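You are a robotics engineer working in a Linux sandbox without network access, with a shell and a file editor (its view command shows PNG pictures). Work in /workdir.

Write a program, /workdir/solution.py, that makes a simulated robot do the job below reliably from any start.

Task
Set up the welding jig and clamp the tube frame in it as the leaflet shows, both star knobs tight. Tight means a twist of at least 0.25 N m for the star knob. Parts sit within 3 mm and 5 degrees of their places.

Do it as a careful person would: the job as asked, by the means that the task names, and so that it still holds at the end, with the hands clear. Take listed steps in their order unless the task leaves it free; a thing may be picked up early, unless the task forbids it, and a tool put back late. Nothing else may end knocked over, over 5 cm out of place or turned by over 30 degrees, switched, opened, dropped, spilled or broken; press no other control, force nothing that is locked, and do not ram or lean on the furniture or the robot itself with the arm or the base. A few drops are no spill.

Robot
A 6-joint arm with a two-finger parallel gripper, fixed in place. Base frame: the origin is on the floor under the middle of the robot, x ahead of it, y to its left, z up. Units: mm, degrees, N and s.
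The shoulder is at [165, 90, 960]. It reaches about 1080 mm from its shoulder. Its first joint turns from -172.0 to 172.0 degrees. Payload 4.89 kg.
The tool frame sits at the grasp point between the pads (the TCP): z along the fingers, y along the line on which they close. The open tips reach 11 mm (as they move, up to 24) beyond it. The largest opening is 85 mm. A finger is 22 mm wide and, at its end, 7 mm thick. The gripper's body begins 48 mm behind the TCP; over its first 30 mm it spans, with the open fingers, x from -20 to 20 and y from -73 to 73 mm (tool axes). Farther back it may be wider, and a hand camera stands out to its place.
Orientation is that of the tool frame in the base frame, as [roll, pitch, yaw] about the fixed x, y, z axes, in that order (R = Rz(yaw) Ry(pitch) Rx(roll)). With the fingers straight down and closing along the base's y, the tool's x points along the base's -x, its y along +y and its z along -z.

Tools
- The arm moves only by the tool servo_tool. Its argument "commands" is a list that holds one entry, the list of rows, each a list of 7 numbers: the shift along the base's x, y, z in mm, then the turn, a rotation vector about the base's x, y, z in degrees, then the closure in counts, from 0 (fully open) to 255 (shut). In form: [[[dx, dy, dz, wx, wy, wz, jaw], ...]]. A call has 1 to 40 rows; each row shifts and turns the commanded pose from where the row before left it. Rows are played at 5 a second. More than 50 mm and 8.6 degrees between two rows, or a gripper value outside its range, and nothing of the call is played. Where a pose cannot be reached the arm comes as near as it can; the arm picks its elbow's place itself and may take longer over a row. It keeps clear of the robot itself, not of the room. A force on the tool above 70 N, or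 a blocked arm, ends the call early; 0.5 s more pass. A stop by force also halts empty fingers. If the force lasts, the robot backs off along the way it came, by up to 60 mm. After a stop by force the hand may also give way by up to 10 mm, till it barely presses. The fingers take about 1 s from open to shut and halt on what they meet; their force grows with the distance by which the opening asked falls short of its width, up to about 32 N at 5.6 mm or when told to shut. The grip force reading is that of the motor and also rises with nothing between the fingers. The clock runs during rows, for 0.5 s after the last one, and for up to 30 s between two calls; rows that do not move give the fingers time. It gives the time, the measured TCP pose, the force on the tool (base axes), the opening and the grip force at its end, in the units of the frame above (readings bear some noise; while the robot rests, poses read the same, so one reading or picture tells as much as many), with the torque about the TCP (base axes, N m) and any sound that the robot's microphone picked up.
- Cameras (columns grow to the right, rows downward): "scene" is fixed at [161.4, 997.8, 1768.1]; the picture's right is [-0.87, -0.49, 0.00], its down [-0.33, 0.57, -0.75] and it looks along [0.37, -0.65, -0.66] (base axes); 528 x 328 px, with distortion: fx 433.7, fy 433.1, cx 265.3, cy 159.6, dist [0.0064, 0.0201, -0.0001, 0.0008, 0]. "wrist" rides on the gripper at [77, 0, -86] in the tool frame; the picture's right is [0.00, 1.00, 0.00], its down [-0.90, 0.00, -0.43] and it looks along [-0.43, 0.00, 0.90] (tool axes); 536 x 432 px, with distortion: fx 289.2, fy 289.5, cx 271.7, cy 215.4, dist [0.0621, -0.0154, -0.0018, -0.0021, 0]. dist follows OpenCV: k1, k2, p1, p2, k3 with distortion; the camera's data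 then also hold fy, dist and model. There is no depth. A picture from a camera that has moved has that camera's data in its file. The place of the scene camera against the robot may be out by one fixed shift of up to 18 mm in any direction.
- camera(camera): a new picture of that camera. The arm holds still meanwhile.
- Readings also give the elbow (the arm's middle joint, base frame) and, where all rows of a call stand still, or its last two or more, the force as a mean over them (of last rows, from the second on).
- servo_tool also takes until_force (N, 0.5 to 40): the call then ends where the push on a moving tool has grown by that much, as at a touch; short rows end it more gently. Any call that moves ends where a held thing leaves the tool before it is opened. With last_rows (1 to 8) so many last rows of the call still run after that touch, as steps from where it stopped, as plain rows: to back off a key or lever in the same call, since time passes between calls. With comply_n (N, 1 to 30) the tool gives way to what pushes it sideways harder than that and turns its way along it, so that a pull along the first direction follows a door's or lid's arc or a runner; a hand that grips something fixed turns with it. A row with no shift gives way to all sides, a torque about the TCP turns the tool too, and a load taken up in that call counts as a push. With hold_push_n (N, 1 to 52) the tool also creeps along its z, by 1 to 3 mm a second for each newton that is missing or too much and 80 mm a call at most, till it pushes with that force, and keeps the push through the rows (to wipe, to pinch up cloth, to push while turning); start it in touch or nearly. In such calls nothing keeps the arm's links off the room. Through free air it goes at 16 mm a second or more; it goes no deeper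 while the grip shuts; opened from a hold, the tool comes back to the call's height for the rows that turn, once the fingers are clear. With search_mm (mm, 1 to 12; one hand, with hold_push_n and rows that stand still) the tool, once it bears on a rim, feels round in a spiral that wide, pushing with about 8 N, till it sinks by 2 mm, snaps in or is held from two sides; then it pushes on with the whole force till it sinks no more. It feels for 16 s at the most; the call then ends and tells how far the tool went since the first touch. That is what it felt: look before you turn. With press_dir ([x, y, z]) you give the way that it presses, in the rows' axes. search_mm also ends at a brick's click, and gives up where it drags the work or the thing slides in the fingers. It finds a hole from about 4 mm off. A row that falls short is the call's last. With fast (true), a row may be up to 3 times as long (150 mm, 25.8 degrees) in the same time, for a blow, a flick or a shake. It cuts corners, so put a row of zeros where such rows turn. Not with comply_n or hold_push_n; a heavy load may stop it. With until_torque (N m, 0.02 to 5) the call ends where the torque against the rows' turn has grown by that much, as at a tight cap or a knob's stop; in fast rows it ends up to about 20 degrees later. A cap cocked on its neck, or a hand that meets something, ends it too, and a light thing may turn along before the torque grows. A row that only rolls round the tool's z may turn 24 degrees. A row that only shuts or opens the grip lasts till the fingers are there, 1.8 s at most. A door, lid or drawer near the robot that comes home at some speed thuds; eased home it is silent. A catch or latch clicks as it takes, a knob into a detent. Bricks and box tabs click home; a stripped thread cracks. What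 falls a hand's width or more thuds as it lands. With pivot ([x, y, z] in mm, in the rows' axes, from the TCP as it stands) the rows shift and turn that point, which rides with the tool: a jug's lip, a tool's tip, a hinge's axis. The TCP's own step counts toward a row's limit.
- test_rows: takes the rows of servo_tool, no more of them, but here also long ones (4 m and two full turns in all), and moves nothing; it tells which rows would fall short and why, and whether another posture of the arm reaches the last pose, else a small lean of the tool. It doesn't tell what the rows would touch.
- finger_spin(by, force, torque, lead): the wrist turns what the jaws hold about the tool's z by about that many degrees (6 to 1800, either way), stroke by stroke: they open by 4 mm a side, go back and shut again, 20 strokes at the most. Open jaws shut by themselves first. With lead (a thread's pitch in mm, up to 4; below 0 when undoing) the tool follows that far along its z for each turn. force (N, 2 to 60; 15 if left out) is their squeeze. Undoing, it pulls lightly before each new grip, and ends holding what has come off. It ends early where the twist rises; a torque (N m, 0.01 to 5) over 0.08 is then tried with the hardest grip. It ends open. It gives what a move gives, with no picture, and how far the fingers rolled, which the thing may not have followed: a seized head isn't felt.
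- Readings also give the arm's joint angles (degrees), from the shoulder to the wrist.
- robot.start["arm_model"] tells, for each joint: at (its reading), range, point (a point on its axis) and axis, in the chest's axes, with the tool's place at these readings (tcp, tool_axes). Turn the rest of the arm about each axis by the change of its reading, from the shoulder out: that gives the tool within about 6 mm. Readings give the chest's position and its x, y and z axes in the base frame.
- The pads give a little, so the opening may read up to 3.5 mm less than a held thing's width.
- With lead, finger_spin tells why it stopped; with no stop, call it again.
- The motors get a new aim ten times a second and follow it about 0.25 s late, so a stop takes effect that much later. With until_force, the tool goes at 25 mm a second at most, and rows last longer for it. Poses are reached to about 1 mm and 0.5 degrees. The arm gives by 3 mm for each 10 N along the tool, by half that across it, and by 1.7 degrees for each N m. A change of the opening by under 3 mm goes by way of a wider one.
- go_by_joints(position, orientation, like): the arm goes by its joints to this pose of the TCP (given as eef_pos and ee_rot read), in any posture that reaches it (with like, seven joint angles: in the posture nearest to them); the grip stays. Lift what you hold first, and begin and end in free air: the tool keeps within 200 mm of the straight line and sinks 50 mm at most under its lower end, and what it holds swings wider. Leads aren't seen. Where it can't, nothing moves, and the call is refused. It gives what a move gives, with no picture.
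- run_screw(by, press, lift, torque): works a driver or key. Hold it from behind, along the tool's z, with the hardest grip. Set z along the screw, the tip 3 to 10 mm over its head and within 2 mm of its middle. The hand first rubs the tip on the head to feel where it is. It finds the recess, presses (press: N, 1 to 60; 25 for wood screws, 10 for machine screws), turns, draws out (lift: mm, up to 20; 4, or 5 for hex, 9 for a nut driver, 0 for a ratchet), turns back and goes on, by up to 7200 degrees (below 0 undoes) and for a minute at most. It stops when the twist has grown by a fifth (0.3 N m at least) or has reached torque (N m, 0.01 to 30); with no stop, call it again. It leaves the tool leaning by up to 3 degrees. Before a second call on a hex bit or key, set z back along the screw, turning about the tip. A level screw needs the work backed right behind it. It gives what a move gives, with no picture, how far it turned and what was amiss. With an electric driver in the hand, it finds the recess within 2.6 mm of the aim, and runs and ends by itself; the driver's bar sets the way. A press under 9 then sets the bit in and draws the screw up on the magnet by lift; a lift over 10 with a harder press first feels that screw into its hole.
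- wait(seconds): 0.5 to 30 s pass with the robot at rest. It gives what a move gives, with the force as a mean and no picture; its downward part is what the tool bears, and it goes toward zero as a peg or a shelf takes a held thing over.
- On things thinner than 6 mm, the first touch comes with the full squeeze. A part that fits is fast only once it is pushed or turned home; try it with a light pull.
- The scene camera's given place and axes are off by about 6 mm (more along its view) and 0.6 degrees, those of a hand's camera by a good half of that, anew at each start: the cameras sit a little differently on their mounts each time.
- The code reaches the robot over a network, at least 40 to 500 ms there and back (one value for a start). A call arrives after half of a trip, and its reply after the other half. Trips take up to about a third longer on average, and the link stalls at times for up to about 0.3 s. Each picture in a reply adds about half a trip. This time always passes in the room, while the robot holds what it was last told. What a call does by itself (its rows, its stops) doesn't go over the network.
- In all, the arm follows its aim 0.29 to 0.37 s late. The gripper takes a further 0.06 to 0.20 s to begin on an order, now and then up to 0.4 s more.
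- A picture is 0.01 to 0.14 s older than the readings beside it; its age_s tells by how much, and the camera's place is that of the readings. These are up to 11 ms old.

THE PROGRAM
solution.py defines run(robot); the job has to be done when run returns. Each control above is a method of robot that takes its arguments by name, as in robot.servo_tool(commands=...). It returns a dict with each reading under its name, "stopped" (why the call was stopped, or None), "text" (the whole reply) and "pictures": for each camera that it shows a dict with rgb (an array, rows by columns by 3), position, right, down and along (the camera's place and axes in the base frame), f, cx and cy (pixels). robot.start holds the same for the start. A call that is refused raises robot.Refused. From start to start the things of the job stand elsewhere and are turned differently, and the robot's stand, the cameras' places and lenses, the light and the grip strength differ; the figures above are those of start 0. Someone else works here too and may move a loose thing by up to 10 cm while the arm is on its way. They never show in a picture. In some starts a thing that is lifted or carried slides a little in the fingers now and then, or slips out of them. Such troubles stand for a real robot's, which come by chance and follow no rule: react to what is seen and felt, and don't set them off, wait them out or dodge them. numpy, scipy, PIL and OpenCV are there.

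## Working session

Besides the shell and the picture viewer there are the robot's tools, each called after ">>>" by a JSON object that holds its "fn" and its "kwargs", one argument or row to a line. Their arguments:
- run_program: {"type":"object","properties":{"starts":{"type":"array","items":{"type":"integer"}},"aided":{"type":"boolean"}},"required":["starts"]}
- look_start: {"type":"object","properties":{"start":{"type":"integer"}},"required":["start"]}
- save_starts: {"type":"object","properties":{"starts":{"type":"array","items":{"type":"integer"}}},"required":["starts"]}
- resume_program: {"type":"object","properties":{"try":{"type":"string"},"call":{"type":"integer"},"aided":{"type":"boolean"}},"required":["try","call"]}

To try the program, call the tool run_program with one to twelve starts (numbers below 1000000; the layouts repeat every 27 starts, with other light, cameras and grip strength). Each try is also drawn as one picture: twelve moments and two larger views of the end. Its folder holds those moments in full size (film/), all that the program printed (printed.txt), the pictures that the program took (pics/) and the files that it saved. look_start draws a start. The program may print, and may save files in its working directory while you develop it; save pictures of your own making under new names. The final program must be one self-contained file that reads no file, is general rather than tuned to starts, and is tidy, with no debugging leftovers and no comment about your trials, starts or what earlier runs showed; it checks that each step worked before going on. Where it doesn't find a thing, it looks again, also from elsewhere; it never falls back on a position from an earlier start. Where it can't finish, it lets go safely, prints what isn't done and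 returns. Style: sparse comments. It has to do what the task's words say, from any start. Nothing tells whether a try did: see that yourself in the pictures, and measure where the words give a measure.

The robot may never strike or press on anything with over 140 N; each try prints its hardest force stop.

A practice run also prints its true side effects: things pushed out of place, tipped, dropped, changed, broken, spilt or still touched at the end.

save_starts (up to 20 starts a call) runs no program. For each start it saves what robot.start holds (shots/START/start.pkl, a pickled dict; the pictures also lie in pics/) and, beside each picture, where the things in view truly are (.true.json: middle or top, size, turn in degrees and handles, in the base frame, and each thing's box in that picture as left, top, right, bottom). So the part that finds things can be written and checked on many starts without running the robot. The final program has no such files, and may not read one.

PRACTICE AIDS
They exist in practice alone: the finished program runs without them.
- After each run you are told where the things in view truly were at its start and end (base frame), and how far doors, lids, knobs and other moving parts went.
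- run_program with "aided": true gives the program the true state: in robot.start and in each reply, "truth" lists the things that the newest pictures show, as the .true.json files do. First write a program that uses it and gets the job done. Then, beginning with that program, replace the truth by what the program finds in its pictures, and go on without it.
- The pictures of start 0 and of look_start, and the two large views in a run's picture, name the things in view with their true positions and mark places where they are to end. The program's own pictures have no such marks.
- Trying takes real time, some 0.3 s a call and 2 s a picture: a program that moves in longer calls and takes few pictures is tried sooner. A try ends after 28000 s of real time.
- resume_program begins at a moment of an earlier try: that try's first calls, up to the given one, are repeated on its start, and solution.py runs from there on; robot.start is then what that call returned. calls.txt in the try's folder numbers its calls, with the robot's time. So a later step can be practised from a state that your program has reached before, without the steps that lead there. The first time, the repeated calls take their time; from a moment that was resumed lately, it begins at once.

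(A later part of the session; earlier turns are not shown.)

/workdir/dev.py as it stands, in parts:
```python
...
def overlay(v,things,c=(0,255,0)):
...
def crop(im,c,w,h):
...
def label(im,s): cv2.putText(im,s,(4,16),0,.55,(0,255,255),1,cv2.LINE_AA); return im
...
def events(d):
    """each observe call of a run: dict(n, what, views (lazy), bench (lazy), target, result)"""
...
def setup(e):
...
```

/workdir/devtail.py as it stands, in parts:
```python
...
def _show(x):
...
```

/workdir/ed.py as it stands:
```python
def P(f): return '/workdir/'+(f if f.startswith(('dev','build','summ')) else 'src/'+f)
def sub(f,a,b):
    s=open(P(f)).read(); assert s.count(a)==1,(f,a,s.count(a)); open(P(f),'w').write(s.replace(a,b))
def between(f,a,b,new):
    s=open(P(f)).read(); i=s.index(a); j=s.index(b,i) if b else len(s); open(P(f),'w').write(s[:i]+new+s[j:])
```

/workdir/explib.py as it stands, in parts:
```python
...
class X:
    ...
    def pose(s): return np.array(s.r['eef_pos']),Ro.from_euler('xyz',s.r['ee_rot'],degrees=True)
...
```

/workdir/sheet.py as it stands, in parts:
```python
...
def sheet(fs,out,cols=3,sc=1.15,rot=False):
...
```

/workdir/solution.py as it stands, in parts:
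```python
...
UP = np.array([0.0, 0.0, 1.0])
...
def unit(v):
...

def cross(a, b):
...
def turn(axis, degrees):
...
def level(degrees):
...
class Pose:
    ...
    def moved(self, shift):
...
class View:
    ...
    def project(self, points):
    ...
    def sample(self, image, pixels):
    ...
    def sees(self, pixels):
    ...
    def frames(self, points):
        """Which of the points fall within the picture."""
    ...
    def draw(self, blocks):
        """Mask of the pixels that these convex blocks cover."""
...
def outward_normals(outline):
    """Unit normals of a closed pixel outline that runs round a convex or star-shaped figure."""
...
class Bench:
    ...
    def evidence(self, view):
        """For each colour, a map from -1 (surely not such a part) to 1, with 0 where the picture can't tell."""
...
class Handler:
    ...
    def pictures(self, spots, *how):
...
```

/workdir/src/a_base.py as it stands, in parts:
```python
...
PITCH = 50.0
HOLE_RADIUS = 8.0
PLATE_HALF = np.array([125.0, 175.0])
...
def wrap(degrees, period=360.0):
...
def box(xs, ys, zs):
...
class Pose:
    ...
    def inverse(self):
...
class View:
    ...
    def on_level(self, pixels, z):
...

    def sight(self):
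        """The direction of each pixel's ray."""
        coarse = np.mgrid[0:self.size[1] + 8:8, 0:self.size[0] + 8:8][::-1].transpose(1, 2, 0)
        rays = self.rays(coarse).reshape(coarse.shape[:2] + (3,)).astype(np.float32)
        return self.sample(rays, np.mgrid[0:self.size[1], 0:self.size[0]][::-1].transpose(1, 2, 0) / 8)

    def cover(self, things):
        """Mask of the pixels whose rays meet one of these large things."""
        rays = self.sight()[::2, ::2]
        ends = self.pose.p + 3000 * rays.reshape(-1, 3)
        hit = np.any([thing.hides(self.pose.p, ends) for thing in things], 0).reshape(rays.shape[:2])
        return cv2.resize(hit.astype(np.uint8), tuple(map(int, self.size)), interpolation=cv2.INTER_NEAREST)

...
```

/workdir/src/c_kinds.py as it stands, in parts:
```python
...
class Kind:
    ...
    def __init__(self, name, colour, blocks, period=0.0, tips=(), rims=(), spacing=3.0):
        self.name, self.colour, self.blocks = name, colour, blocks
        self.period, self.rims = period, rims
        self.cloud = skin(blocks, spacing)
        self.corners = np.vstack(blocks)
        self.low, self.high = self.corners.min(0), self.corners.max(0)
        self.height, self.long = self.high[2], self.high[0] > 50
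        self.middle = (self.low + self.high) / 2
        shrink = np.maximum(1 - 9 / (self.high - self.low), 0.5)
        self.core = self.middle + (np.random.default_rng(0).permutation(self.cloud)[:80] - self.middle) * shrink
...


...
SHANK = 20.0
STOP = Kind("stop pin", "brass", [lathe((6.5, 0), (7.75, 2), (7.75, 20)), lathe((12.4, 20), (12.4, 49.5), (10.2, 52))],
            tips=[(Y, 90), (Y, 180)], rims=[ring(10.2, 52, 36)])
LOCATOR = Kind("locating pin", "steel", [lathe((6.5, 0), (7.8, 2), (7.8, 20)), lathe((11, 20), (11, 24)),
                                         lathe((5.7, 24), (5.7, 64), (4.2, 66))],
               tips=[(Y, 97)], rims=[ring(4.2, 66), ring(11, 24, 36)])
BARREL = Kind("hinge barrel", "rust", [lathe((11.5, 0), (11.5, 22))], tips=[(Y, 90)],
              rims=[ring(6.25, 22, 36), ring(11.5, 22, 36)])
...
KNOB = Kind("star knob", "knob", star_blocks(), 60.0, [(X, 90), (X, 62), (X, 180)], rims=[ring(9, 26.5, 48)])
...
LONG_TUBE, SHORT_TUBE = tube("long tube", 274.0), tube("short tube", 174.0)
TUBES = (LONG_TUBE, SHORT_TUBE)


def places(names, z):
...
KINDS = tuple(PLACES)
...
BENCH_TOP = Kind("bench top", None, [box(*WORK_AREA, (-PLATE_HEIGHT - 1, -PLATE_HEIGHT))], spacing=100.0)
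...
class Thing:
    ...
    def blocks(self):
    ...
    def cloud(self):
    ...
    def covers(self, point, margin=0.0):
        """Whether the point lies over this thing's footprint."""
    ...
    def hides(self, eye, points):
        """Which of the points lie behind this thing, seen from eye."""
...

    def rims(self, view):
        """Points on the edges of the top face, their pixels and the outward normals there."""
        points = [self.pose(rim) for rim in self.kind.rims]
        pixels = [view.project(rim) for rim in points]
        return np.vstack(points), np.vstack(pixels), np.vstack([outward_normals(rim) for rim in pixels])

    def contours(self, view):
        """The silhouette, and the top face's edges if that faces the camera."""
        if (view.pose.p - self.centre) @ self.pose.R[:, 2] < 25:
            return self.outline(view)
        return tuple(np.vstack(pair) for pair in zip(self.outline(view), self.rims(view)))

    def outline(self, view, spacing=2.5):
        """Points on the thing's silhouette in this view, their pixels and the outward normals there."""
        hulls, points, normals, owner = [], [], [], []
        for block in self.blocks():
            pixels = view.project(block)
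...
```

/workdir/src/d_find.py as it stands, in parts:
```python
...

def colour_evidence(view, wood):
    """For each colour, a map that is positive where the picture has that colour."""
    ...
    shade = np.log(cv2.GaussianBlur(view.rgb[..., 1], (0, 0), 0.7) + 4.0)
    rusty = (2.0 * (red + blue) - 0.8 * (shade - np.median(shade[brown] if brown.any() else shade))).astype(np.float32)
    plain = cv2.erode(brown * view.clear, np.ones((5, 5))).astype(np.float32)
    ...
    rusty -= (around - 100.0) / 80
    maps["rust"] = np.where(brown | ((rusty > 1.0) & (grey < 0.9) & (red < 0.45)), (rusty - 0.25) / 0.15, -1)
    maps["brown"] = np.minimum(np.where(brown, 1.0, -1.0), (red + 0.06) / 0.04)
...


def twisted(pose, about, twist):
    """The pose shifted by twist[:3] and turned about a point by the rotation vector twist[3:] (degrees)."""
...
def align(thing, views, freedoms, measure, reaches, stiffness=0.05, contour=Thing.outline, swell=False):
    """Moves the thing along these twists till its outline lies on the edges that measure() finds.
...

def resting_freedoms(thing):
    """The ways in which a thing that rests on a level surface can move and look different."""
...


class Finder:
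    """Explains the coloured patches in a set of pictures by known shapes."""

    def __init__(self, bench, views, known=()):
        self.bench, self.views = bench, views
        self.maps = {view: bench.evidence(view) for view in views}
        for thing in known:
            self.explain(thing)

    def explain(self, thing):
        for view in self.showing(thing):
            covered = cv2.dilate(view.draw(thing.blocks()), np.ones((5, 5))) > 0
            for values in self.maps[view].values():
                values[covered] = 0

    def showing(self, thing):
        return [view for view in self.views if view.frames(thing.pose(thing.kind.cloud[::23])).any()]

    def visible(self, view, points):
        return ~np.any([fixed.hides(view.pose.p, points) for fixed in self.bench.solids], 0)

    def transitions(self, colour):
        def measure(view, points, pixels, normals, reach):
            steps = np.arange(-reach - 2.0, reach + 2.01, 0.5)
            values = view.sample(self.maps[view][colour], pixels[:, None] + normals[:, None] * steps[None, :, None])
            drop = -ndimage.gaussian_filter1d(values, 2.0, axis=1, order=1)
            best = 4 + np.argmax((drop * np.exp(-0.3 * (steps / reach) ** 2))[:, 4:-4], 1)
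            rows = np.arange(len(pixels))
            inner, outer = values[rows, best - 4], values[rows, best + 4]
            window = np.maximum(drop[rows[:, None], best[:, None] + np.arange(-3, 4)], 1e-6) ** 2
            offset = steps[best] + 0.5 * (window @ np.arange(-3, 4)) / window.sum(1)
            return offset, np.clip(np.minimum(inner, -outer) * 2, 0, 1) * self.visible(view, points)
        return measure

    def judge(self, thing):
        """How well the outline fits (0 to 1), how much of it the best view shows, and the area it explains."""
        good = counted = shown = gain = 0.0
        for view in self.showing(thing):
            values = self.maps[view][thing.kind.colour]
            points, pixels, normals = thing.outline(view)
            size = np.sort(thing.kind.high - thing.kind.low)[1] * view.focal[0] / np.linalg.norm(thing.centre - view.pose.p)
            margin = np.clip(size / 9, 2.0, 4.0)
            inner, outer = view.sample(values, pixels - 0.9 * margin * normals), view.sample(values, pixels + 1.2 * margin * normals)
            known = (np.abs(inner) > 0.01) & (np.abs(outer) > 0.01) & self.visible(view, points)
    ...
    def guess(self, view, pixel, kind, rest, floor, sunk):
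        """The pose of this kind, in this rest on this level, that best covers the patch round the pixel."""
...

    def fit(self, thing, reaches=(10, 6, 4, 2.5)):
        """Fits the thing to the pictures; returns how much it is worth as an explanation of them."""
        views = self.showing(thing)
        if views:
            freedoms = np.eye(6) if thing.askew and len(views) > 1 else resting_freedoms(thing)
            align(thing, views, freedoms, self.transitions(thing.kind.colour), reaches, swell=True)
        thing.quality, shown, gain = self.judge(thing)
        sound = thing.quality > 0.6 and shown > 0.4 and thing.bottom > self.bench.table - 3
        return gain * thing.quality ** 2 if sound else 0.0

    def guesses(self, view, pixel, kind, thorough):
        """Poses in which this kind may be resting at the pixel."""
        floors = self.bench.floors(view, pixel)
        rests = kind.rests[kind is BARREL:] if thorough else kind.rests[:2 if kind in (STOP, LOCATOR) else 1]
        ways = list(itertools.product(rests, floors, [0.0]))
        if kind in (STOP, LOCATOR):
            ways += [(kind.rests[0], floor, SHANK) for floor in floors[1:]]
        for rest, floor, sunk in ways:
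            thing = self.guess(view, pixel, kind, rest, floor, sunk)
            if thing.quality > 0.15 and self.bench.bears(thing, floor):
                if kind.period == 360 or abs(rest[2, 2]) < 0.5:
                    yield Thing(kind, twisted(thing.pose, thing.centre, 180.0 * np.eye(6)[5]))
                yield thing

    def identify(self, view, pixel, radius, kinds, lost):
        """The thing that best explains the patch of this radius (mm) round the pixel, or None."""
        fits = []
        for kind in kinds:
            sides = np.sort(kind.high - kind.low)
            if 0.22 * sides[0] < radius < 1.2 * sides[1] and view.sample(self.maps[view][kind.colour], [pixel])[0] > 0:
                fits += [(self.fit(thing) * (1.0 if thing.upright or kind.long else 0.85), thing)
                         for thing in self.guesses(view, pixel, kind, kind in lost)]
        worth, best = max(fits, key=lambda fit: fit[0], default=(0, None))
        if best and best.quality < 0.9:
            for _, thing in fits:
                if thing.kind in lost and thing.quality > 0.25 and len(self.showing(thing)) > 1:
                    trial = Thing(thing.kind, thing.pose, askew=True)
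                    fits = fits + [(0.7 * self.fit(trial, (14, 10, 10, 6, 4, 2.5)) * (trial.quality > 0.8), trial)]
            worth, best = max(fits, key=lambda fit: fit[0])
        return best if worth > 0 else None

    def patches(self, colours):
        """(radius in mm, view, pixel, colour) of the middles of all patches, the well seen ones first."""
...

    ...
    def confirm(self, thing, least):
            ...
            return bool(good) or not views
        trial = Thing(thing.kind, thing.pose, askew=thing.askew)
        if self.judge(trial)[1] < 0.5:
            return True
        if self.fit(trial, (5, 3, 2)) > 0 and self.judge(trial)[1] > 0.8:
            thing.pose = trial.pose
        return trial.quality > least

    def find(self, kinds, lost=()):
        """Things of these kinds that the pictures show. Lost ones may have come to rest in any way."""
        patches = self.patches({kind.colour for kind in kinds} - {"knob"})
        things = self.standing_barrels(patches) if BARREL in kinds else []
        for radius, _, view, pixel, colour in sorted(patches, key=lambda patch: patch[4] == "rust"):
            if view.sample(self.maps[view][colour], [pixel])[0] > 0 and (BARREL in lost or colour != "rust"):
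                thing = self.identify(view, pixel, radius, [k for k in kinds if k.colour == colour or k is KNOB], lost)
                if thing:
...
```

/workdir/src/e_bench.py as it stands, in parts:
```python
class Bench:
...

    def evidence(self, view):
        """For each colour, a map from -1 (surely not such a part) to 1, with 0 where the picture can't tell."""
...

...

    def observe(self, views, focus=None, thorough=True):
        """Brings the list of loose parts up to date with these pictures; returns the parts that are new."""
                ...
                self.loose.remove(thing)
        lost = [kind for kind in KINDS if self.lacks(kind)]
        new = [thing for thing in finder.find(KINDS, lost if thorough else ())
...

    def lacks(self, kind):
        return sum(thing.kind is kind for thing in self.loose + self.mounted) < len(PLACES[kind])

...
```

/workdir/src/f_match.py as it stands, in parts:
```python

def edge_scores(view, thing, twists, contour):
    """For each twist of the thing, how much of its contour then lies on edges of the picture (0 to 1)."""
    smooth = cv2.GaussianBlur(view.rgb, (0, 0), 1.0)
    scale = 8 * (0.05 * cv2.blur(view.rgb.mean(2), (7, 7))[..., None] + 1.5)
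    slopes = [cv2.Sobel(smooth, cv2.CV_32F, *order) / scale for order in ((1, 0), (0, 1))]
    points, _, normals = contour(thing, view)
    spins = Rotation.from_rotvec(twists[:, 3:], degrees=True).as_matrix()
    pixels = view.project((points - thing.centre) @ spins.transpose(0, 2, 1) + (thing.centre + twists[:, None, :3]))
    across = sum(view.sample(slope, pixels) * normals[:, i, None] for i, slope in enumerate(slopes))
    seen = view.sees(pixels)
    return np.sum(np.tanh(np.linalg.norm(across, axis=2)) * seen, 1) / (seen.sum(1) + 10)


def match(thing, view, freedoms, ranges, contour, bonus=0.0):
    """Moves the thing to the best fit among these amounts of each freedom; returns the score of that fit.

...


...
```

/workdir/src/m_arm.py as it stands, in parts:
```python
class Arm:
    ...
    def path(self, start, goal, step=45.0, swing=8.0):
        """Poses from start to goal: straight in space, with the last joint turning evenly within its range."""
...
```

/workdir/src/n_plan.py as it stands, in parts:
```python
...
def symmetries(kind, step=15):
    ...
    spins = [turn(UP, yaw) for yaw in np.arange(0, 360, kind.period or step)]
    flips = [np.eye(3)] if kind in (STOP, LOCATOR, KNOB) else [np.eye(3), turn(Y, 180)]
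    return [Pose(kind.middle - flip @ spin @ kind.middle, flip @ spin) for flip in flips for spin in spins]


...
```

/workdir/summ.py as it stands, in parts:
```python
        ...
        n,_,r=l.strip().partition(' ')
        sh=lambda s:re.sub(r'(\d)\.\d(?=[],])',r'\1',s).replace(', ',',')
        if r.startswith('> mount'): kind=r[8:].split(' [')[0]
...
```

View /workdir/tmp/a.png

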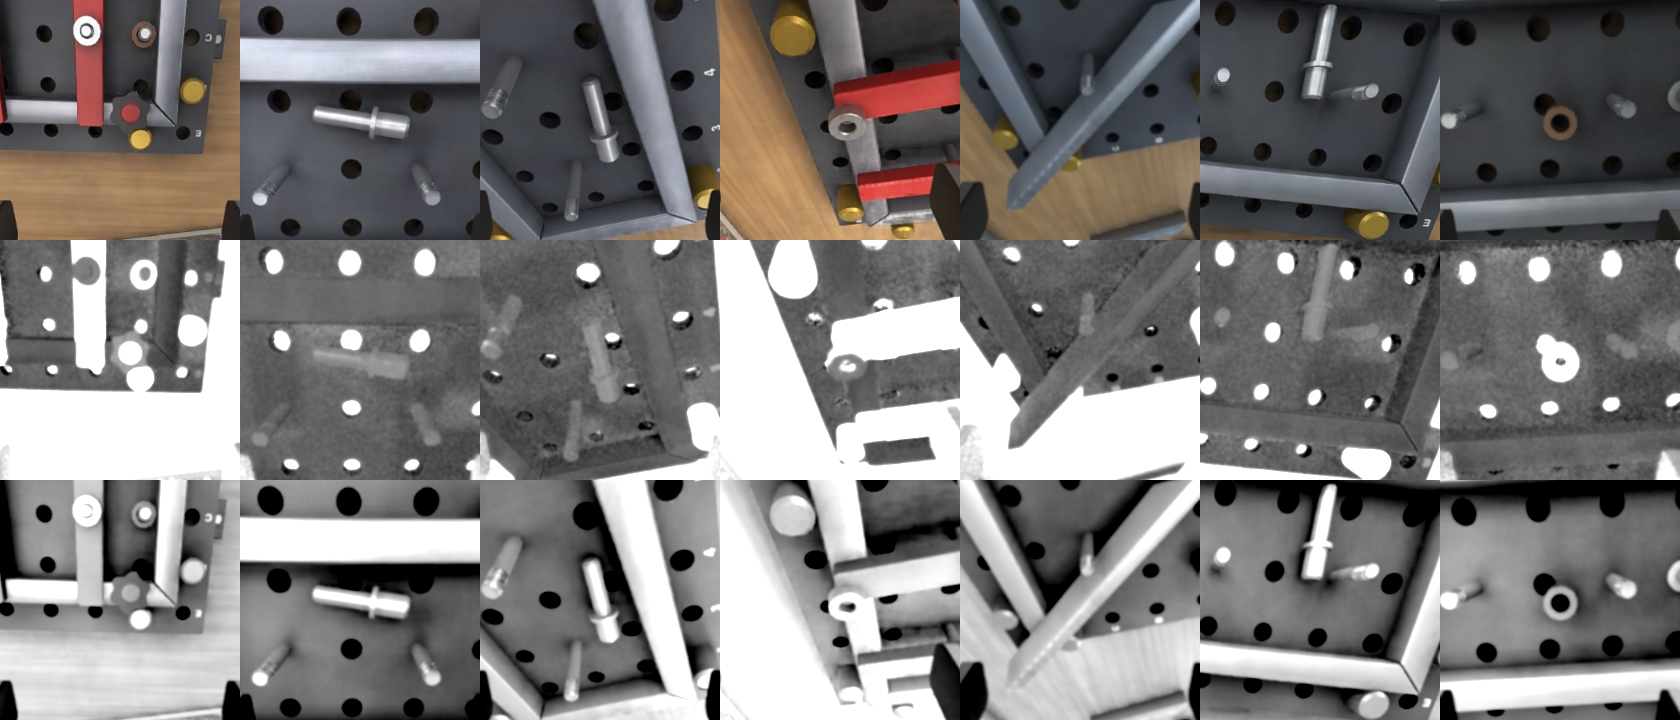

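```bash
cd /workdir && cp -r src tmp/src_v3 && cp solution.py tmp/solution_014.py && python - <<'E'
from ed import *
between('c_kinds.py','    def rims(self, view):','    def outline(self','''    def rims(self, view):
        """Points on the edges of the top face, their pixels and the outward normals there."""
        points = [self.pose(rim) for rim in self.kind.rims]
        pixels = [view.project(rim) for rim in points]
        return np.vstack(points), np.vstack(pixels), np.vstack([outward_normals(rim) for rim in pixels])

    def contours(self, view):
        """The silhouette, and the edges of the top face or of its twin underneath if that faces the camera."""
        facing = unit(view.pose.p - self.centre) @ self.pose.R[:, 2]
        if facing < -0.2 and self.kind not in ONE_WAY_UP:
            return Thing(self.kind, self.pose @ Pose(self.kind.height * UP, turn(Y, 180))).contours(view)
        if facing < 0.2:
            return self.outline(view)
        return tuple(np.vstack(pair) for pair in zip(self.outline(view), self.rims(view)))

''')
sub('c_kinds.py','TUBES = (LONG_TUBE, SHORT_TUBE)\n','TUBES = (LONG_TUBE, SHORT_TUBE)\nONE_WAY_UP = (STOP, LOCATOR, KNOB)\n')
sub('c_kinds.py','''        self.middle = (self.low + self.high) / 2
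''','''        self.middle, self.radius = (self.low + self.high) / 2, np.linalg.norm(self.high - self.low) / 2
''')
sub('n_plan.py','if kind in (STOP, LOCATOR, KNOB) else [np.eye(3), turn(Y, 180)]','if kind in ONE_WAY_UP else [np.eye(3), turn(Y, 180)]')
between('d_find.py','    def __init__(self, bench, views, known=()):','    def transitions(','''    def __init__(self, bench, views, known=()):
        self.bench, self.views = bench, views
        self.maps = {view: bench.evidence(view) for view in views}
        self.known = bench.solids + bench.studs
        for thing in known:
            self.explain(thing)

    def explain(self, thing):
        self.known.append(thing)
        for view in self.showing(thing):
            covered = cv2.dilate(view.draw(thing.blocks()), np.ones((5, 5))) > 0
            for values in self.maps[view].values():
                values[covered] = 0

    def showing(self, thing):
        return [view for view in self.views if view.frames(thing.pose(thing.kind.cloud[::23])).any()]

    def visible(self, view, points):
        """Which of the points no known thing hides."""
        eye, middle = view.pose.p, points.mean(0)
        aside = np.linalg.norm(np.cross([thing.centre - eye for thing in self.known], unit(middle - eye)), axis=1)
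        spread, hidden = np.linalg.norm(points - middle, axis=1).max(), np.zeros(len(points), bool)
        for thing, far in zip(self.known, aside):
            if far < thing.kind.radius + spread:
                hidden |= thing.hides(eye, points)
        return ~hidden

    def edges(self, view, points, pixels, normals, reach):
        offset, strength = view.edges(pixels, normals, reach)
        weight = np.clip(strength / (0.03 * view.sample(view.rgb, pixels).mean(1) + 1.5) - 0.5, 0, 1)
        return offset, weight * self.visible(view, points)

    def crispness(self, thing):
        """The share of the thing's visible contours that lies on edges of the pictures."""
        hits = count = 0.0
        for view in self.showing(thing):
            points, pixels, normals = thing.contours(view)
            offset, weight = self.edges(view, points, pixels, normals, 3.0)
            hits += weight @ np.exp(-0.5 * (offset / 1.2) ** 2)
            count += np.sum(self.visible(view, points) & view.sees(pixels - 4 * normals) & view.sees(pixels + 4 * normals))
        return hits / (count + 10)

''')
E
cat > t29.py <<'E'
from dev import *
import collections,sys
rng=np.random.default_rng(0); S=collections.defaultdict(list)
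for d in sys.argv[1:]:
    for e in events(d):
        if e['what']!='inspect': continue
        V,B,f=setup(e)
        if f is None: continue
        F=Finder(B,V,B.mounted+[t for t in B.loose if t is not f])
        def snap(t):
            t=Thing(t.kind,t.pose); align(t,V,resting_freedoms(t),F.edges,(4,3,2),0.5,Thing.contours); return F.crispness(t),np.linalg.norm(t.centre-f.centre)
        q=F.judge(Thing(f.kind,f.pose))[0]
        key=f.kind.name+('' if f.upright else ' side')
        c,mv=snap(f); far=[snap(Thing(f.kind,f.pose.moved(r*level(rng.random()*360))))[0] for r in (12,25,40)]
        S[key].append((c,mv,*far))
        if c<.5: print(d,e['n'],key,round(c,2),round(q,2),round(mv,1))
for k,v in S.items():
    v=np.array(v); print(f'{k:20}',len(v),'true',np.percentile(v[:,0],[0,10,50]).round(2),'move',np.percentile(v[:,1],[50,100]).round(1),'false',[np.percentile(v[:,i],[50,100]).round(2).tolist() for i in (2,3,4)])
E
timeout 550 python -u t29.py 014_start5 014_start11 014_start13 014_start16 014_start18 014_start19 014_start20 014_start6
```

```text
014_start5 355 locating pin side 0.41 0.93 0.4
014_start11 484 hinge barrel side 0.49 0.52 1.5
014_start13 394 short tube side 0.42 0.99 0.9
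014_start13 826 star knob side 0.09 0.04 1.5
014_start20 278 short tube side 0.39 0.22 2.4
014_start20 496 locating pin side 0.17 0.0 1.9
014_start20 745 locating pin side 0.13 0.0 1.2
014_start20 916 locating pin side 0.47 0.33 2.1
014_start20 995 locating pin side 0.03 0.0 1.2
014_start20 1040 locating pin side 0.02 0.0 0.3
014_start20 1087 locating pin side 0.02 0.0 0.4
014_start20 1089 locating pin side 0.01 0.0 0.2
stop pin             61 true [0.57 0.61 0.67] move [0.3 2.1] false [[0.14, 0.34], [0.12, 0.37], [0.08, 0.23]]
long tube            30 true [0.53 0.58 0.72] move [0.5 2.1] false [[0.3, 0.69], [0.32, 0.63], [0.21, 0.6]]
short tube           30 true [0.53 0.56 0.67] move [0.9 2.5] false [[0.34, 0.65], [0.29, 0.59], [0.22, 0.47]]
locating pin         16 true [0.66 0.66 0.69] move [0.5 1.5] false [[0.21, 0.27], [0.15, 0.25], [0.06, 0.18]]
locating pin side    12 true [0.01 0.02 0.29] move [0.6 4.4] false [[0.22, 0.46], [0.11, 0.35], [0.03, 0.49]]
hinge barrel         12 true [0.73 0.74 0.85] move [0.4 0.9] false [[0.18, 0.33], [0.13, 0.26], [0.04, 0.48]]
bridge clamp         24 true [0.8  0.86 0.91] move [0.5 1.6] false [[0.29, 0.7], [0.34, 0.63], [0.18, 0.53]]
washer               11 true [0.76 0.77 0.78] move [1.2 2.7] false [[0.28, 0.38], [0.08, 0.22], [0.02, 0.27]]
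star knob            15 true [0.7  0.74 0.79] move [0.6 1.7] false [[0.26, 0.4], [0.15, 0.23], [0.08, 0.12]]
hinge barrel side    4 true [0.49 0.5  0.64] move [0.6 1.5] false [[0.25, 0.36], [0.13, 0.16], [0.05, 0.08]]
stop pin side        5 true [0.69 0.69 0.74] move [0.5 0.8] false [[0.25, 0.39], [0.15, 0.33], [0.1, 0.16]]
short tube side      7 true [0.39 0.41 0.54] move [1.  2.4] false [[0.28, 0.4], [0.35, 0.41], [0.14, 0.38]]
star knob side       1 true [0.09 0.09 0.09] move [1.5 1.5] false [[0.09, 0.09], [0.14, 0.14], [0.26, 0.26]]
long tube side       2 true [0.81 0.82 0.85] move [1.  1.2] false [[0.58, 0.79], [0.44, 0.44], [0.57, 0.75]]
```

```bash
cd /workdir && python - <<'E'
from ed import *
# ---- view helpers
sub('a_base.py','''    def sight(self):
        """The direction of each pixel's ray."""''','''    @functools.cached_property
    def slopes(self):
        """The colour gradients along the rows and the columns, against the local brightness."""
        smooth = cv2.GaussianBlur(self.rgb, (0, 0), 1.0)
        scale = 8 * (0.05 * cv2.blur(self.rgb.mean(2), (7, 7))[..., None] + 1.5)
        return [cv2.Sobel(smooth, cv2.CV_32F, *order) / scale for order in ((1, 0), (0, 1))]

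    @functools.cached_property
    def sight(self):
        """The direction of each pixel's ray."""''')
sub('a_base.py','rays = self.sight()[::2, ::2]','rays = self.sight[::2, ::2]')
between('f_match.py','\n\ndef edge_scores','def match(','\n\n')
sub('d_find.py','''def resting_freedoms(thing):''','''def edge_scores(view, thing, twists, contour):
    """For each twist of the thing, how much of its contour then lies on edges of the picture (0 to 1)."""
    points, _, normals = contour(thing, view)
    spins = Rotation.from_rotvec(twists[:, 3:], degrees=True).as_matrix()
    pixels = view.project((points - thing.centre) @ spins.transpose(0, 2, 1) + (thing.centre + twists[:, None, :3]))
    across = sum(view.sample(slope, pixels) * normals[:, i, None] for i, slope in enumerate(view.slopes))
    seen = view.sees(pixels)
    return np.sum(np.tanh(np.linalg.norm(across, axis=2)) * seen, 1) / (seen.sum(1) + 10)


def resting_freedoms(thing):''')
sub('d_find.py','''def colour_evidence(view, wood):''','''def stand_out(values, plain):
    """The values less those of the plain pixels round about."""
    values = (values - np.median(values[plain] if plain.any() else values)).astype(np.float32)
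    plain = cv2.erode(plain.astype(np.float32), np.ones((5, 5)))
    filled = cv2.blur(values * plain, (61, 61)) / (cv2.blur(plain, (61, 61)) + 1e-3)
    around = cv2.medianBlur(np.clip(np.where(plain > 0, values, filled) * 80 + 128.5, 0, 255).astype(np.uint8), 81)
    return values - (around - 128.0) / 80


def colour_evidence(view, wood):''')
between('d_find.py','    rusty = (2.0 * (red + blue)','    maps["rust"] =','''    rusty = stand_out(2.0 * (red + blue) - 0.8 * shade, brown & (view.clear > 0))
''')
between('e_bench.py','    def evidence(self, view):','    def observe(','''    def markings(self, view):
        """Masks of the pixels that look at the plate's holes and at its labels."""
        back = self.jig.inverse()
        eye, rays = back(view.pose.p), view.sight @ back.R.T
        x, y = (eye[i] - eye[2] * rays[..., i] / np.minimum(rays[..., 2], -1e-3) for i in (0, 1))
        off_row, off_column = np.abs(wrap(x, PITCH)), np.abs(wrap(y, PITCH))
        labels = (x < 14 - PLATE_HALF[0]) & (off_column < 7) | (y > PLATE_HALF[1] - 14) & (off_row < 7)
        return np.hypot(off_row, off_column) < HOLE_RADIUS + 3, labels

    def evidence(self, view):
        """For each colour, a map from -1 (surely not such a part) to 1, with 0 where the picture can't tell."""
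        maps = colour_evidence(view, self.wood)
        colour = cv2.GaussianBlur(view.rgb, (0, 0), 0.8) + 4.0
        shade, warmth = np.log(colour.mean(2)), np.log(colour[..., 0] / colour[..., 2])
        plate = view.cover([self.plate])
        on_plate = cv2.dilate(plate, np.ones((3, 3))) > 0
        if on_plate.any():
            holes, labels = self.markings(view)
            parts = view.draw([block for thing in self.mounted if thing.kind.long for block in thing.blocks()])
            bare = (plate * view.clear > parts) & ~holes & (maps["steel"] > 0)
            warmer = warmth - np.median(warmth[bare] if bare.any() else warmth)
            brighter = (stand_out(shade, bare) - 0.25) / 0.15
            steel = np.maximum.reduce([brighter * ~labels, (warmer - 0.035) / 0.02 * ~holes, -0.5 * ~holes])
            knob = np.maximum(np.minimum((warmer - 0.07) / 0.04, maps["knob"]), -0.5) * ~holes
            maps["rust"][on_plate] = -np.maximum.reduce([maps[name] for name in ("steel", "red", "brass", "blue")])[on_plate]
            maps["steel"][on_plate] = np.minimum(maps["steel"], steel)[on_plate]
            maps["knob"][on_plate] = np.maximum(maps["red"], knob)[on_plate]
            maps["brass"] += cv2.erode(plate, np.ones((5, 5)))
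        rack = view.cover([self.rack]) if self.rack else np.zeros(0)
        if rack.any():
            edged = cv2.dilate(rack, np.ones((5, 5))) > 0
            maps["rust"][edged] = -1
            maps["steel"][edged] = np.minimum(maps["steel"], np.maximum((shade - np.median(shade[edged]) - 0.33) / 0.15, -0.5))[edged]
            maps["brass"] += 2 * cv2.erode(rack, np.ones((5, 5)))
        unclear = (view.cover([Thing(BENCH_TOP, self.jig)]) == 0) | (view.sight[..., 2] > -0.5)
        for name in ("steel", "knob", "blue", "rust"):
            maps[name][unclear] = 0
        unknown = view.draw([stud.blocks()[0] for stud in self.studs if view.frames(stud.cloud()).any()])
        unknown = cv2.dilate(unknown | view.cover([self.leaflet]), np.ones((7, 7))) | (1 - view.clear)
        return {name: np.clip(values, -1, 1) * (1 - unknown) for name, values in maps.items()}

    def floors(self, view, pixel, supports=()):
        """Heights on which a thing seen at this pixel may rest, the bench top first."""
        tops = [thing.top for thing in self.solids + list(supports) if thing.covers(view.on_level([pixel], thing.top + 10)[0], 15)]
        return [self.table] + [top for i, top in enumerate(tops) if all(abs(top - other) > 2 for other in tops[:i])]

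    def bears(self, thing, floor):
        """Whether something can hold this thing up at that level."""
        if all(floor != level for level in [self.table] + [solid.top for solid in self.solids]):
            return True
        for solid in self.solids:
            if solid.covers(thing.centre, 0 if floor > self.table else -26):
                return floor == solid.top
        return floor == self.table and Thing(BENCH_TOP, self.jig).covers(thing.centre)

''')
between('e_bench.py','        lost = [kind for kind in KINDS if self.lacks(kind)]','    def lacks(','''        found = finder.find(KINDS, [kind for kind in KINDS if thorough and self.lacks(kind)])
        for thing in sorted(found, key=lambda thing: -thing.quality):
            if self.lacks(thing.kind) or thing.quality > 0.85 and distance(thing) < 360:
                self.loose.append(thing)
        return [thing for thing in found if thing in self.loose]

''')
between('d_find.py','    def fit(self, thing','    def patches(','''    def fit(self, thing, reaches=(10, 6, 4, 2.5)):
        """Fits the thing to the colour patches; returns how much it is worth as an explanation of them."""
        views = self.showing(thing)
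        if views:
            freedoms = np.eye(6) if thing.askew and len(views) > 1 else resting_freedoms(thing)
            align(thing, views, freedoms, self.transitions(thing.kind.colour), reaches, swell=True)
        thing.quality, shown, gain = self.judge(thing)
        sound = thing.quality > 0.6 and shown > 0.4 and thing.bottom > self.bench.table - 3
        return gain * thing.quality ** 2 if sound else 0.0

    def snap(self, thing, reaches=(4, 3, 2)):
        """A copy of the thing that is fitted to the edges; its quality tells how well."""
        trial, views = Thing(thing.kind, thing.pose, askew=thing.askew), self.showing(thing)
        if views:
            freedoms = np.eye(6) if thing.askew and len(views) > 1 else resting_freedoms(thing)
            align(trial, views, freedoms, self.edges, reaches, 0.2, Thing.contours)
            trial.quality = self.crispness(trial)
        return trial

    def seek(self, thing):
        """The resting pose near this one in which the thing's contours best follow the edges."""
        twists = np.pad(box(*[np.arange(-7.5, 8, 1.5)] * 2, (0,)), ((0, 0), (0, 3)))
        lying = abs(thing.pose.R[2, 2]) < 0.9 and thing.kind.height < 30
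        yaws = (0,) if thing.kind.long else range(0, 360, 20) if lying else range(0, 60, 15) if thing.kind is KNOB else (0,)
        options = []
        for yaw in yaws:
            turned = Thing(thing.kind, twisted(thing.pose, thing.centre, yaw * np.eye(6)[5]))
            scores = sum((edge_scores(view, turned, twists, Thing.contours) for view in self.showing(thing)), np.zeros(len(twists)))
            options.append((scores.max(), turned.pose.moved(twists[np.argmax(scores), :3])))
        return self.snap(Thing(thing.kind, max(options, key=lambda option: option[0])[1]))

    def guesses(self, view, pixel, kind, thorough):
        """Poses in which this kind may be resting at the pixel."""
        floors = self.bench.floors(view, pixel, [thing for thing in self.known if thorough and thing.kind.colour and thing.kind.long])
        rests = kind.rests if thorough else kind.rests[:2 if kind in (STOP, LOCATOR) else 1]
        ways = list(itertools.product(rests, floors, [0.0]))
        if kind in (STOP, LOCATOR):
            ways += [(kind.rests[0], floor, SHANK) for floor in self.bench.floors(view, pixel)[1:]]
        for rest, floor, sunk in ways:
            thing = self.guess(view, pixel, kind, rest, floor, sunk)
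            if thing.quality > 0.15 and self.bench.bears(thing, floor):
                if kind.period == 360 or abs(rest[2, 2]) < 0.5 and kind in ONE_WAY_UP:
                    yield Thing(kind, twisted(thing.pose, thing.centre, 180.0 * np.eye(6)[5]))
                yield thing

    def identify(self, view, pixel, radius, kinds, lost):
        """The thing that best explains the patch of this radius (mm) round the pixel, or None."""
        guesses = []
        for kind in kinds:
            sides = np.sort(kind.high - kind.low)
            if 0.22 * sides[0] < radius < 1.2 * sides[1] and view.sample(self.maps[view][kind.colour], [pixel])[0] > 0:
                guesses += self.guesses(view, pixel, kind, kind in lost)
        fits = [Thing(guess.kind, guess.pose) for guess in guesses]
        worths = [self.fit(thing) * (1.0 if thing.upright or thing.kind.long else 0.85) for thing in fits]
        best = fits[np.argmax(worths)] if max(worths, default=0) > 0 else None
        if best and best.quality > 0.9 and best.bottom < self.bench.table + 2 and best.kind is not BARREL:
            return best
        options = [self.seek(guess) for guess in guesses if guess.kind in lost]
        options += [self.snap(thing) for thing in fits if thing.kind in lost or thing is best]
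        for thing in sorted((thing for thing in fits if thing.kind in lost), key=lambda thing: -self.judge(thing)[2])[:4]:
            trial = Thing(thing.kind, thing.pose, askew=True)
            self.fit(trial, (14, 10, 10, 6, 4, 2.5))
            options.append(self.snap(trial, (6, 6, 4, 3, 2)))
        for thing in sorted((thing for thing in options if thing.kind in lost), key=lambda thing: -thing.quality)[:3]:
            options.append(self.snap(Thing(thing.kind, thing.pose, askew=True), (6, 6, 4, 3, 2)))
        ranked = [(self.merit(thing), thing) for thing in options if thing.quality > 0.45]
        merit, thing = max(ranked, key=lambda option: option[0], default=(0, None))
        return thing if merit > 0 else best if best and best.quality > 0.85 else None

    def merit(self, thing):
        """How much a thing that was fitted to the edges is worth as an explanation of the pictures."""
        agreement, shown, gain = self.judge(thing)
        sound = agreement > 0.3 and shown > 0.25 and thing.bottom > self.bench.table - 3
        return np.sqrt(max(gain, 0) * agreement) * (thing.quality - 0.06 * thing.askew) ** 3 * sound

''')
between('d_find.py','''        trial = Thing(thing.kind, thing.pose, askew=thing.askew)
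        if self.judge(trial)[1] < 0.5:''','    def find(','''        trial = Thing(thing.kind, thing.pose, askew=thing.askew)
        if self.judge(trial)[1] < 0.5:
            return True
        fitted = self.fit(trial, (5, 3, 2)) > 0
        if trial.quality < 0.9:
            snapped = self.snap(thing)
            if snapped.quality > least - 0.12 and self.judge(snapped)[2] > 0:
                thing.pose = snapped.pose if snapped.quality > 0.5 else thing.pose
                return True
        if fitted and self.judge(trial)[1] > 0.8:
            thing.pose = trial.pose
        return trial.quality > least

''')
E
cat > t30.py <<'E'
# replay observes: t30.py RUN[:n,n..] ... ; env W=study|search|inspect
from dev import *
import sys
sh=lambda s:re.sub(r'(\d)\.\d(?=[],])',r'\1',s).replace(', ',',')
ims=[]
for a in sys.argv[1:]:
    d,_,ns=a.partition(':'); d=d if '_' in d else '014_start'+d
    for e in events(d):
        if ns and str(e['n']) not in ns.split(',') or not ns and e['what'] not in os.environ.get('W','study'): continue
        V,B,f=setup(e); t=time.time(); old=list(B.loose)
        new=B.observe(V,focus=f if e['what']=='inspect' else None); gone=[x for x in old if x not in B.loose]
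        if os.environ.get('Q') and not new and not gone and e['result']=='[]': continue
        print(d[9:],e['n'],e['what'][:3],len(V),f'{time.time()-t:.0f}s',sh(_show(new)),'GONE '+sh(_show(gone)) if gone else '','| was',sh(e['result'])[:90] if not os.environ.get('NW') else '',flush=True)
        for x in new[:1] if ns else ():
            for v in V[-3:]:
                w=300 if not x.kind.long else 600
                ims.append(label(cv2.resize(crop(overlay(v,[x]),2*v.project(x.centre),w,w),(280,280),interpolation=cv2.INTER_AREA),f"{d[9:]}:{e['n']}"))
if ims: sheet(ims,'tmp/a.png',6,1)
E
rm -f tmp/a.png; (timeout 560 python -u t30.py 20:438,444,404 21:417,423 13:692 > tmp/o1.txt 2>&1 & timeout 560 python -u t30.py 19:205,212 6:326,344,351 11:452,474,482 18:136,146 > tmp/o2.txt 2>&1; wait); cat tmp/o1.txt tmp/o2.txt
```

```text
Traceback (most recent call last):
  File "/workdir/t30.py", line 13, in <module>
    print(d[9:],e['n'],e['what'][:3],len(V),f'{time.time()-t:.0f}s',sh(_show(new)),'GONE '+sh(_show(gone)) if gone else '','| was',sh(e['result'])[:90] if not os.environ.get('NW') else '',flush=True)
                                                                       ^^^^^
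NameError: name '_show' is not defined
Traceback (most recent call last):
  File "/workdir/t30.py", line 13, in <module>
    print(d[9:],e['n'],e['what'][:3],len(V),f'{time.time()-t:.0f}s',sh(_show(new)),'GONE '+sh(_show(gone)) if gone else '','| was',sh(e['result'])[:90] if not os.environ.get('NW') else '',flush=True)
                                                                       ^^^^^
NameError: name '_show' is not defined
```

```bash
cd /workdir && echo "show,bench_of,unpack=_show,_bench,_unpack" >> dev.py && sed -i 's/_show(/show(/g' t30.py && sed -i "s#sheet(ims,'tmp/a.png',6,1)#sheet(ims,os.environ.get('O','tmp/a.png'),6,1)#" t30.py && cat > par.sh <<'E'
#!/bin/bash
# par.sh "args1" "args2" : two t30 replays in parallel, pictures stacked in tmp/a.png
export OMP_NUM_THREADS=1 OPENBLAS_NUM_THREADS=1
rm -f tmp/a.png tmp/p1.png tmp/p2.png
O=tmp/p1.png timeout ${T:-560} python -u t30.py $1 > tmp/o1.txt 2>&1 &
O=tmp/p2.png timeout ${T:-560} python -u t30.py $2 > tmp/o2.txt 2>&1
wait; cat tmp/o1.txt tmp/o2.txt
python -c "
import cv2,numpy as np,os
a=[cv2.imread(f) for f in ('tmp/p1.png','tmp/p2.png') if os.path.exists(f)]
if a: cv2.imwrite('tmp/a.png',np.vstack(a))"
E
chmod +x par.sh; ./par.sh "20:438,444 21:417,423 13:692 19:205" "19:212 6:344,351 11:452,474,482 18:136,146"
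```

```text
20 438 sea 10 95s [locating pin@[710,6,781]ax[-0.13,-0.98,-0.12]q0.56]  | was [locating pin@[711,7,781]ax[-0.13,-0.98,-0.12]q0.68]
20 444 stu 3 19s [locating pin@[710,6,781]ax[-0.13,-0.98,-0.12]q0.78]  | was [locating pin@[654,403,749]ax[0.24,-0.96,-0.12]q0.61]
21 417 sea 1 8s [washer@[628,-335,820]ax[-0.42,0.91,0]q0.47]  | was [washer@[635,-345,784]ax[-0,0.71,0]q1.00]
21 423 stu 3 14s [washer@[630,-330,818]ax[-0.78,-0.63,0]~q0.52]  | was [washer@[1046,-1,752]ax[-0.51,0.86,0]q0.82,washer@[963,174,745]q0.73,washer@[995,75,752]ax
13 692 sea 1 1s []  | was []
19 205 sea 1 15s [long tube@[715,103,784]q0.56]  | was [long tube@[711,97,784]ax[-0.59,0.81,0]q0.87,locating pin@[861,188,750]ax[0.71,0.69,-0.12]
19 212 stu 3 47s [long tube@[718,97,798]ax[0.46,-0,0.55]~q0.77,locating pin@[745,171,759]ax[1,0.05,-0.02]~q0.56] GONE [locating pin@[861,188,750]ax[0.71,0.69,-0.12]] | was []
6 344 sea 5 36s [locating pin@[599,-207,782]ax[-0,0,-0.12]q0.72]  | was [locating pin@[600,-207,782]ax[-0.69,0.71,-0.12]q0.65]
6 351 stu 3 23s [locating pin@[599,-207,782]ax[-0,0,-0.12]q0.73]  | was [locating pin@[599,-207,785]ax[-0.69,0.71,-0.15]~q0.81]
11 452 stu 3 3s [hinge barrel@[969,-111,751]ax[-0.86,-0.51,0]q0.51]  | was [hinge barrel@[968,-111,751]ax[0.87,0.49,0]q0.70]
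11 474 stu 3 9s [hinge barrel@[620,280,751]ax[-0.27,0.96,0]q0.78]  | was [hinge barrel@[620,280,751]ax[0.21,-0.98,0]q0.67,hinge barrel@[781,324,751]ax[0.29,0.96,0]
11 482 stu 3 7s [hinge barrel@[620,280,751]ax[0.26,-0.97,0]q0.77]  | was [hinge barrel@[620,279,751]ax[-0.96,-0.27,0]q0.61]
18 136 ins 1 0s []  | was []
18 146 ins 1 0s []  | was [stop pin@[569,-448,766]ax[0,0,-1]q0.61]
```

View /workdir/tmp/a.png

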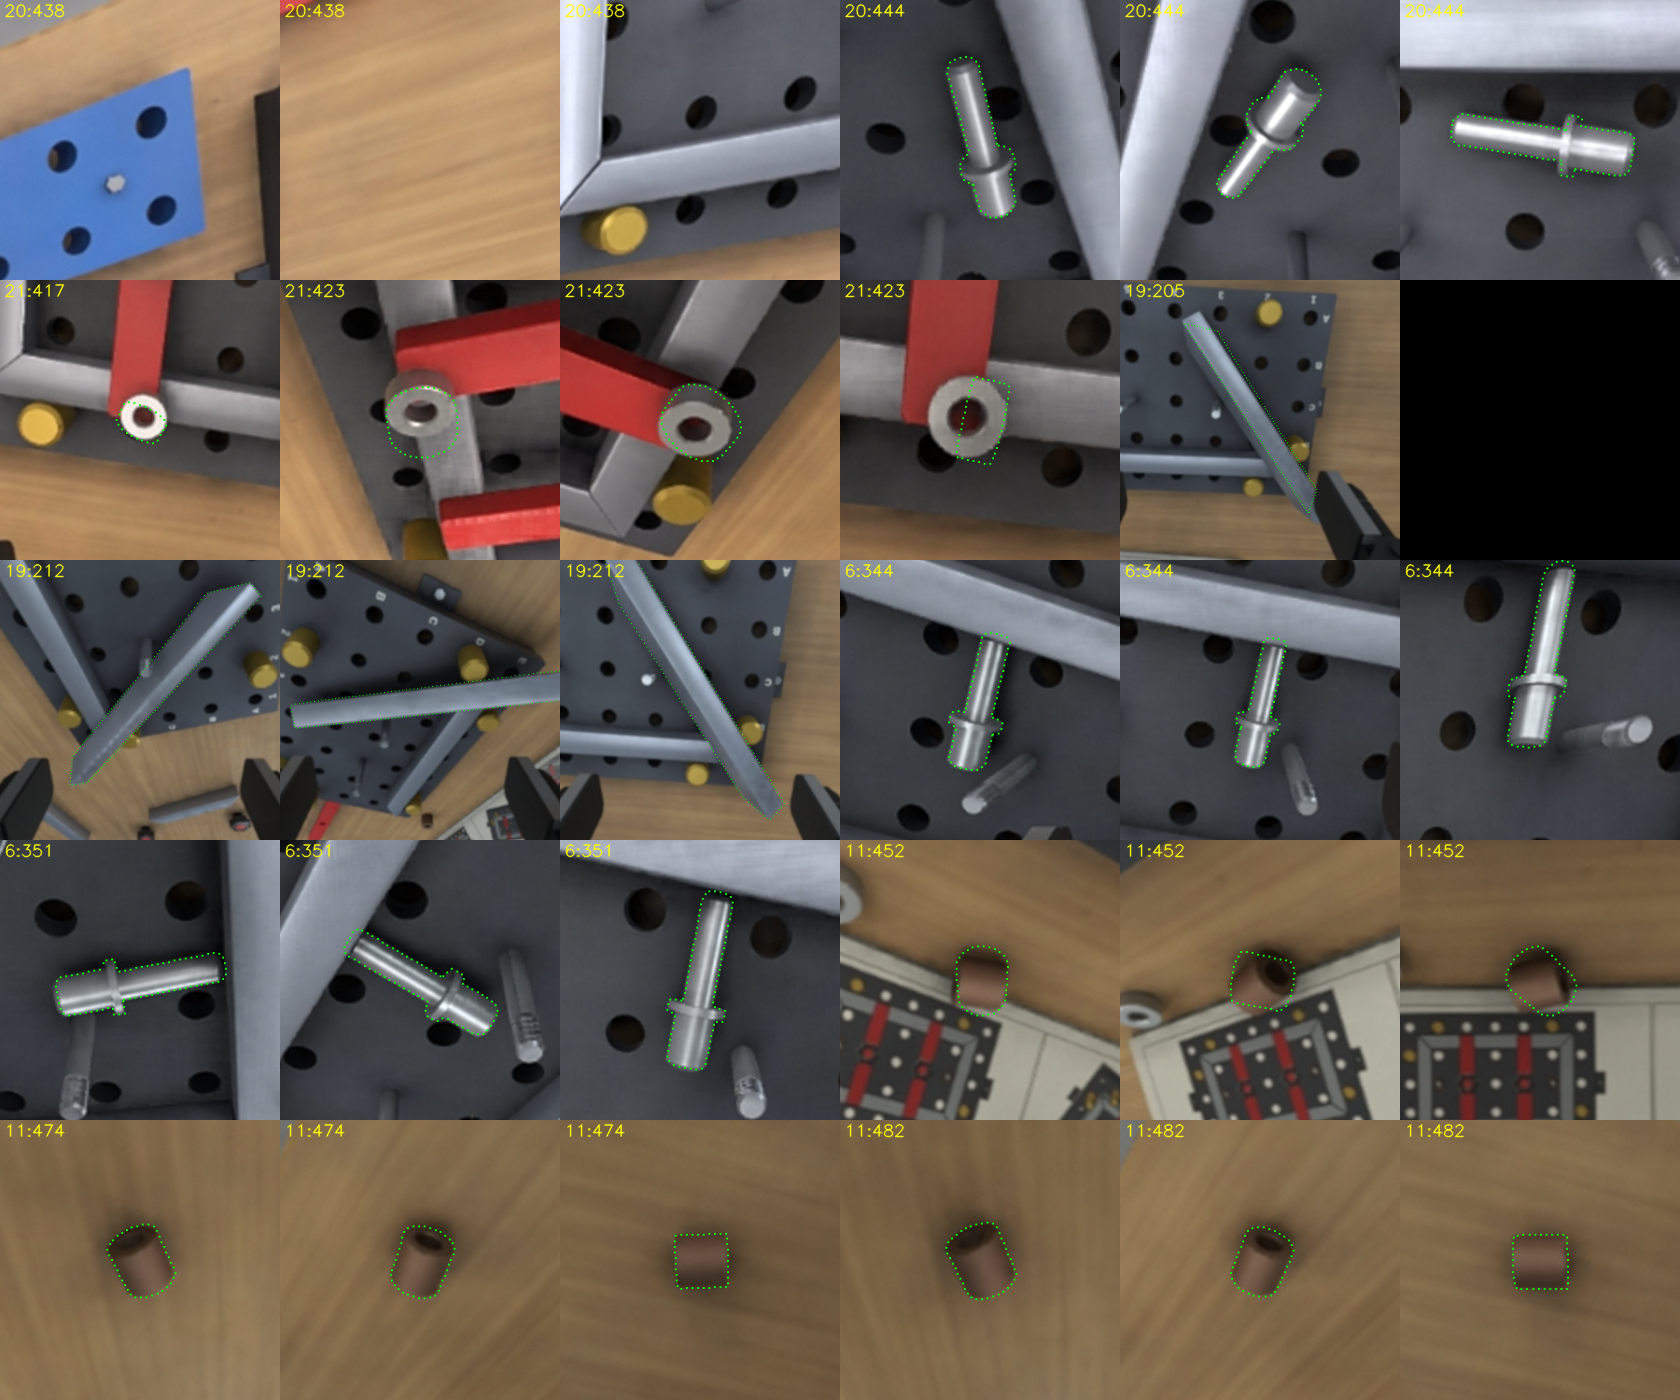

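```bash
cd /workdir && python - <<'E'
from ed import *
between('d_find.py','    def explain(self, thing):','    def showing(','''    def explain(self, thing):
        """Blanks the evidence that a known thing accounts for. Other parts may lie on a long one."""
        self.known.append(thing)
        others = {"brass", "red", "steel"} - {thing.kind.colour} if thing.kind.long else ()
        for view in self.showing(thing):
            maps, covered = self.maps[view], cv2.dilate(view.draw(thing.blocks()), np.ones((5, 5))) > 0
            for colour, values in maps.items():
                if colour not in others:
                    values[covered] = 0
            maps["knob"][covered] = np.maximum(maps["red"][covered], 0)

''')
E
sed -i "s#^sh=lambda s:.*#sh=lambda s:re.sub(r'(\\\\d\\\\d)\\\\.\\\\d(?=[],])',r'\\\\1',s).replace(', ',',')#" t30.py; grep '^sh=' t30.py; ./par.sh "21:417,423" "13:692,702"
```

```text
sh=lambda s:re.sub(r'(\d\d)\.\d(?=[],])',r'\1',s).replace(', ',',')
21 417 sea 1 8s [washer@[627,-333,813]q0.82]  | was [washer@[635,-345,784]ax[-0.7,0.71,0.0]q1.00]
21 423 stu 3 11s [washer@[629,-334,813]ax[0.79,-0.55,-0.26]~q0.48]  | was [washer@[1046,-1.1,752]ax[-0.51,0.86,0.0]q0.82,washer@[963,174,745]q0.73,washer@[995,75,75
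13 692 sea 1 7s []  | was []
13 702 sea 5 73s []  | was []
```

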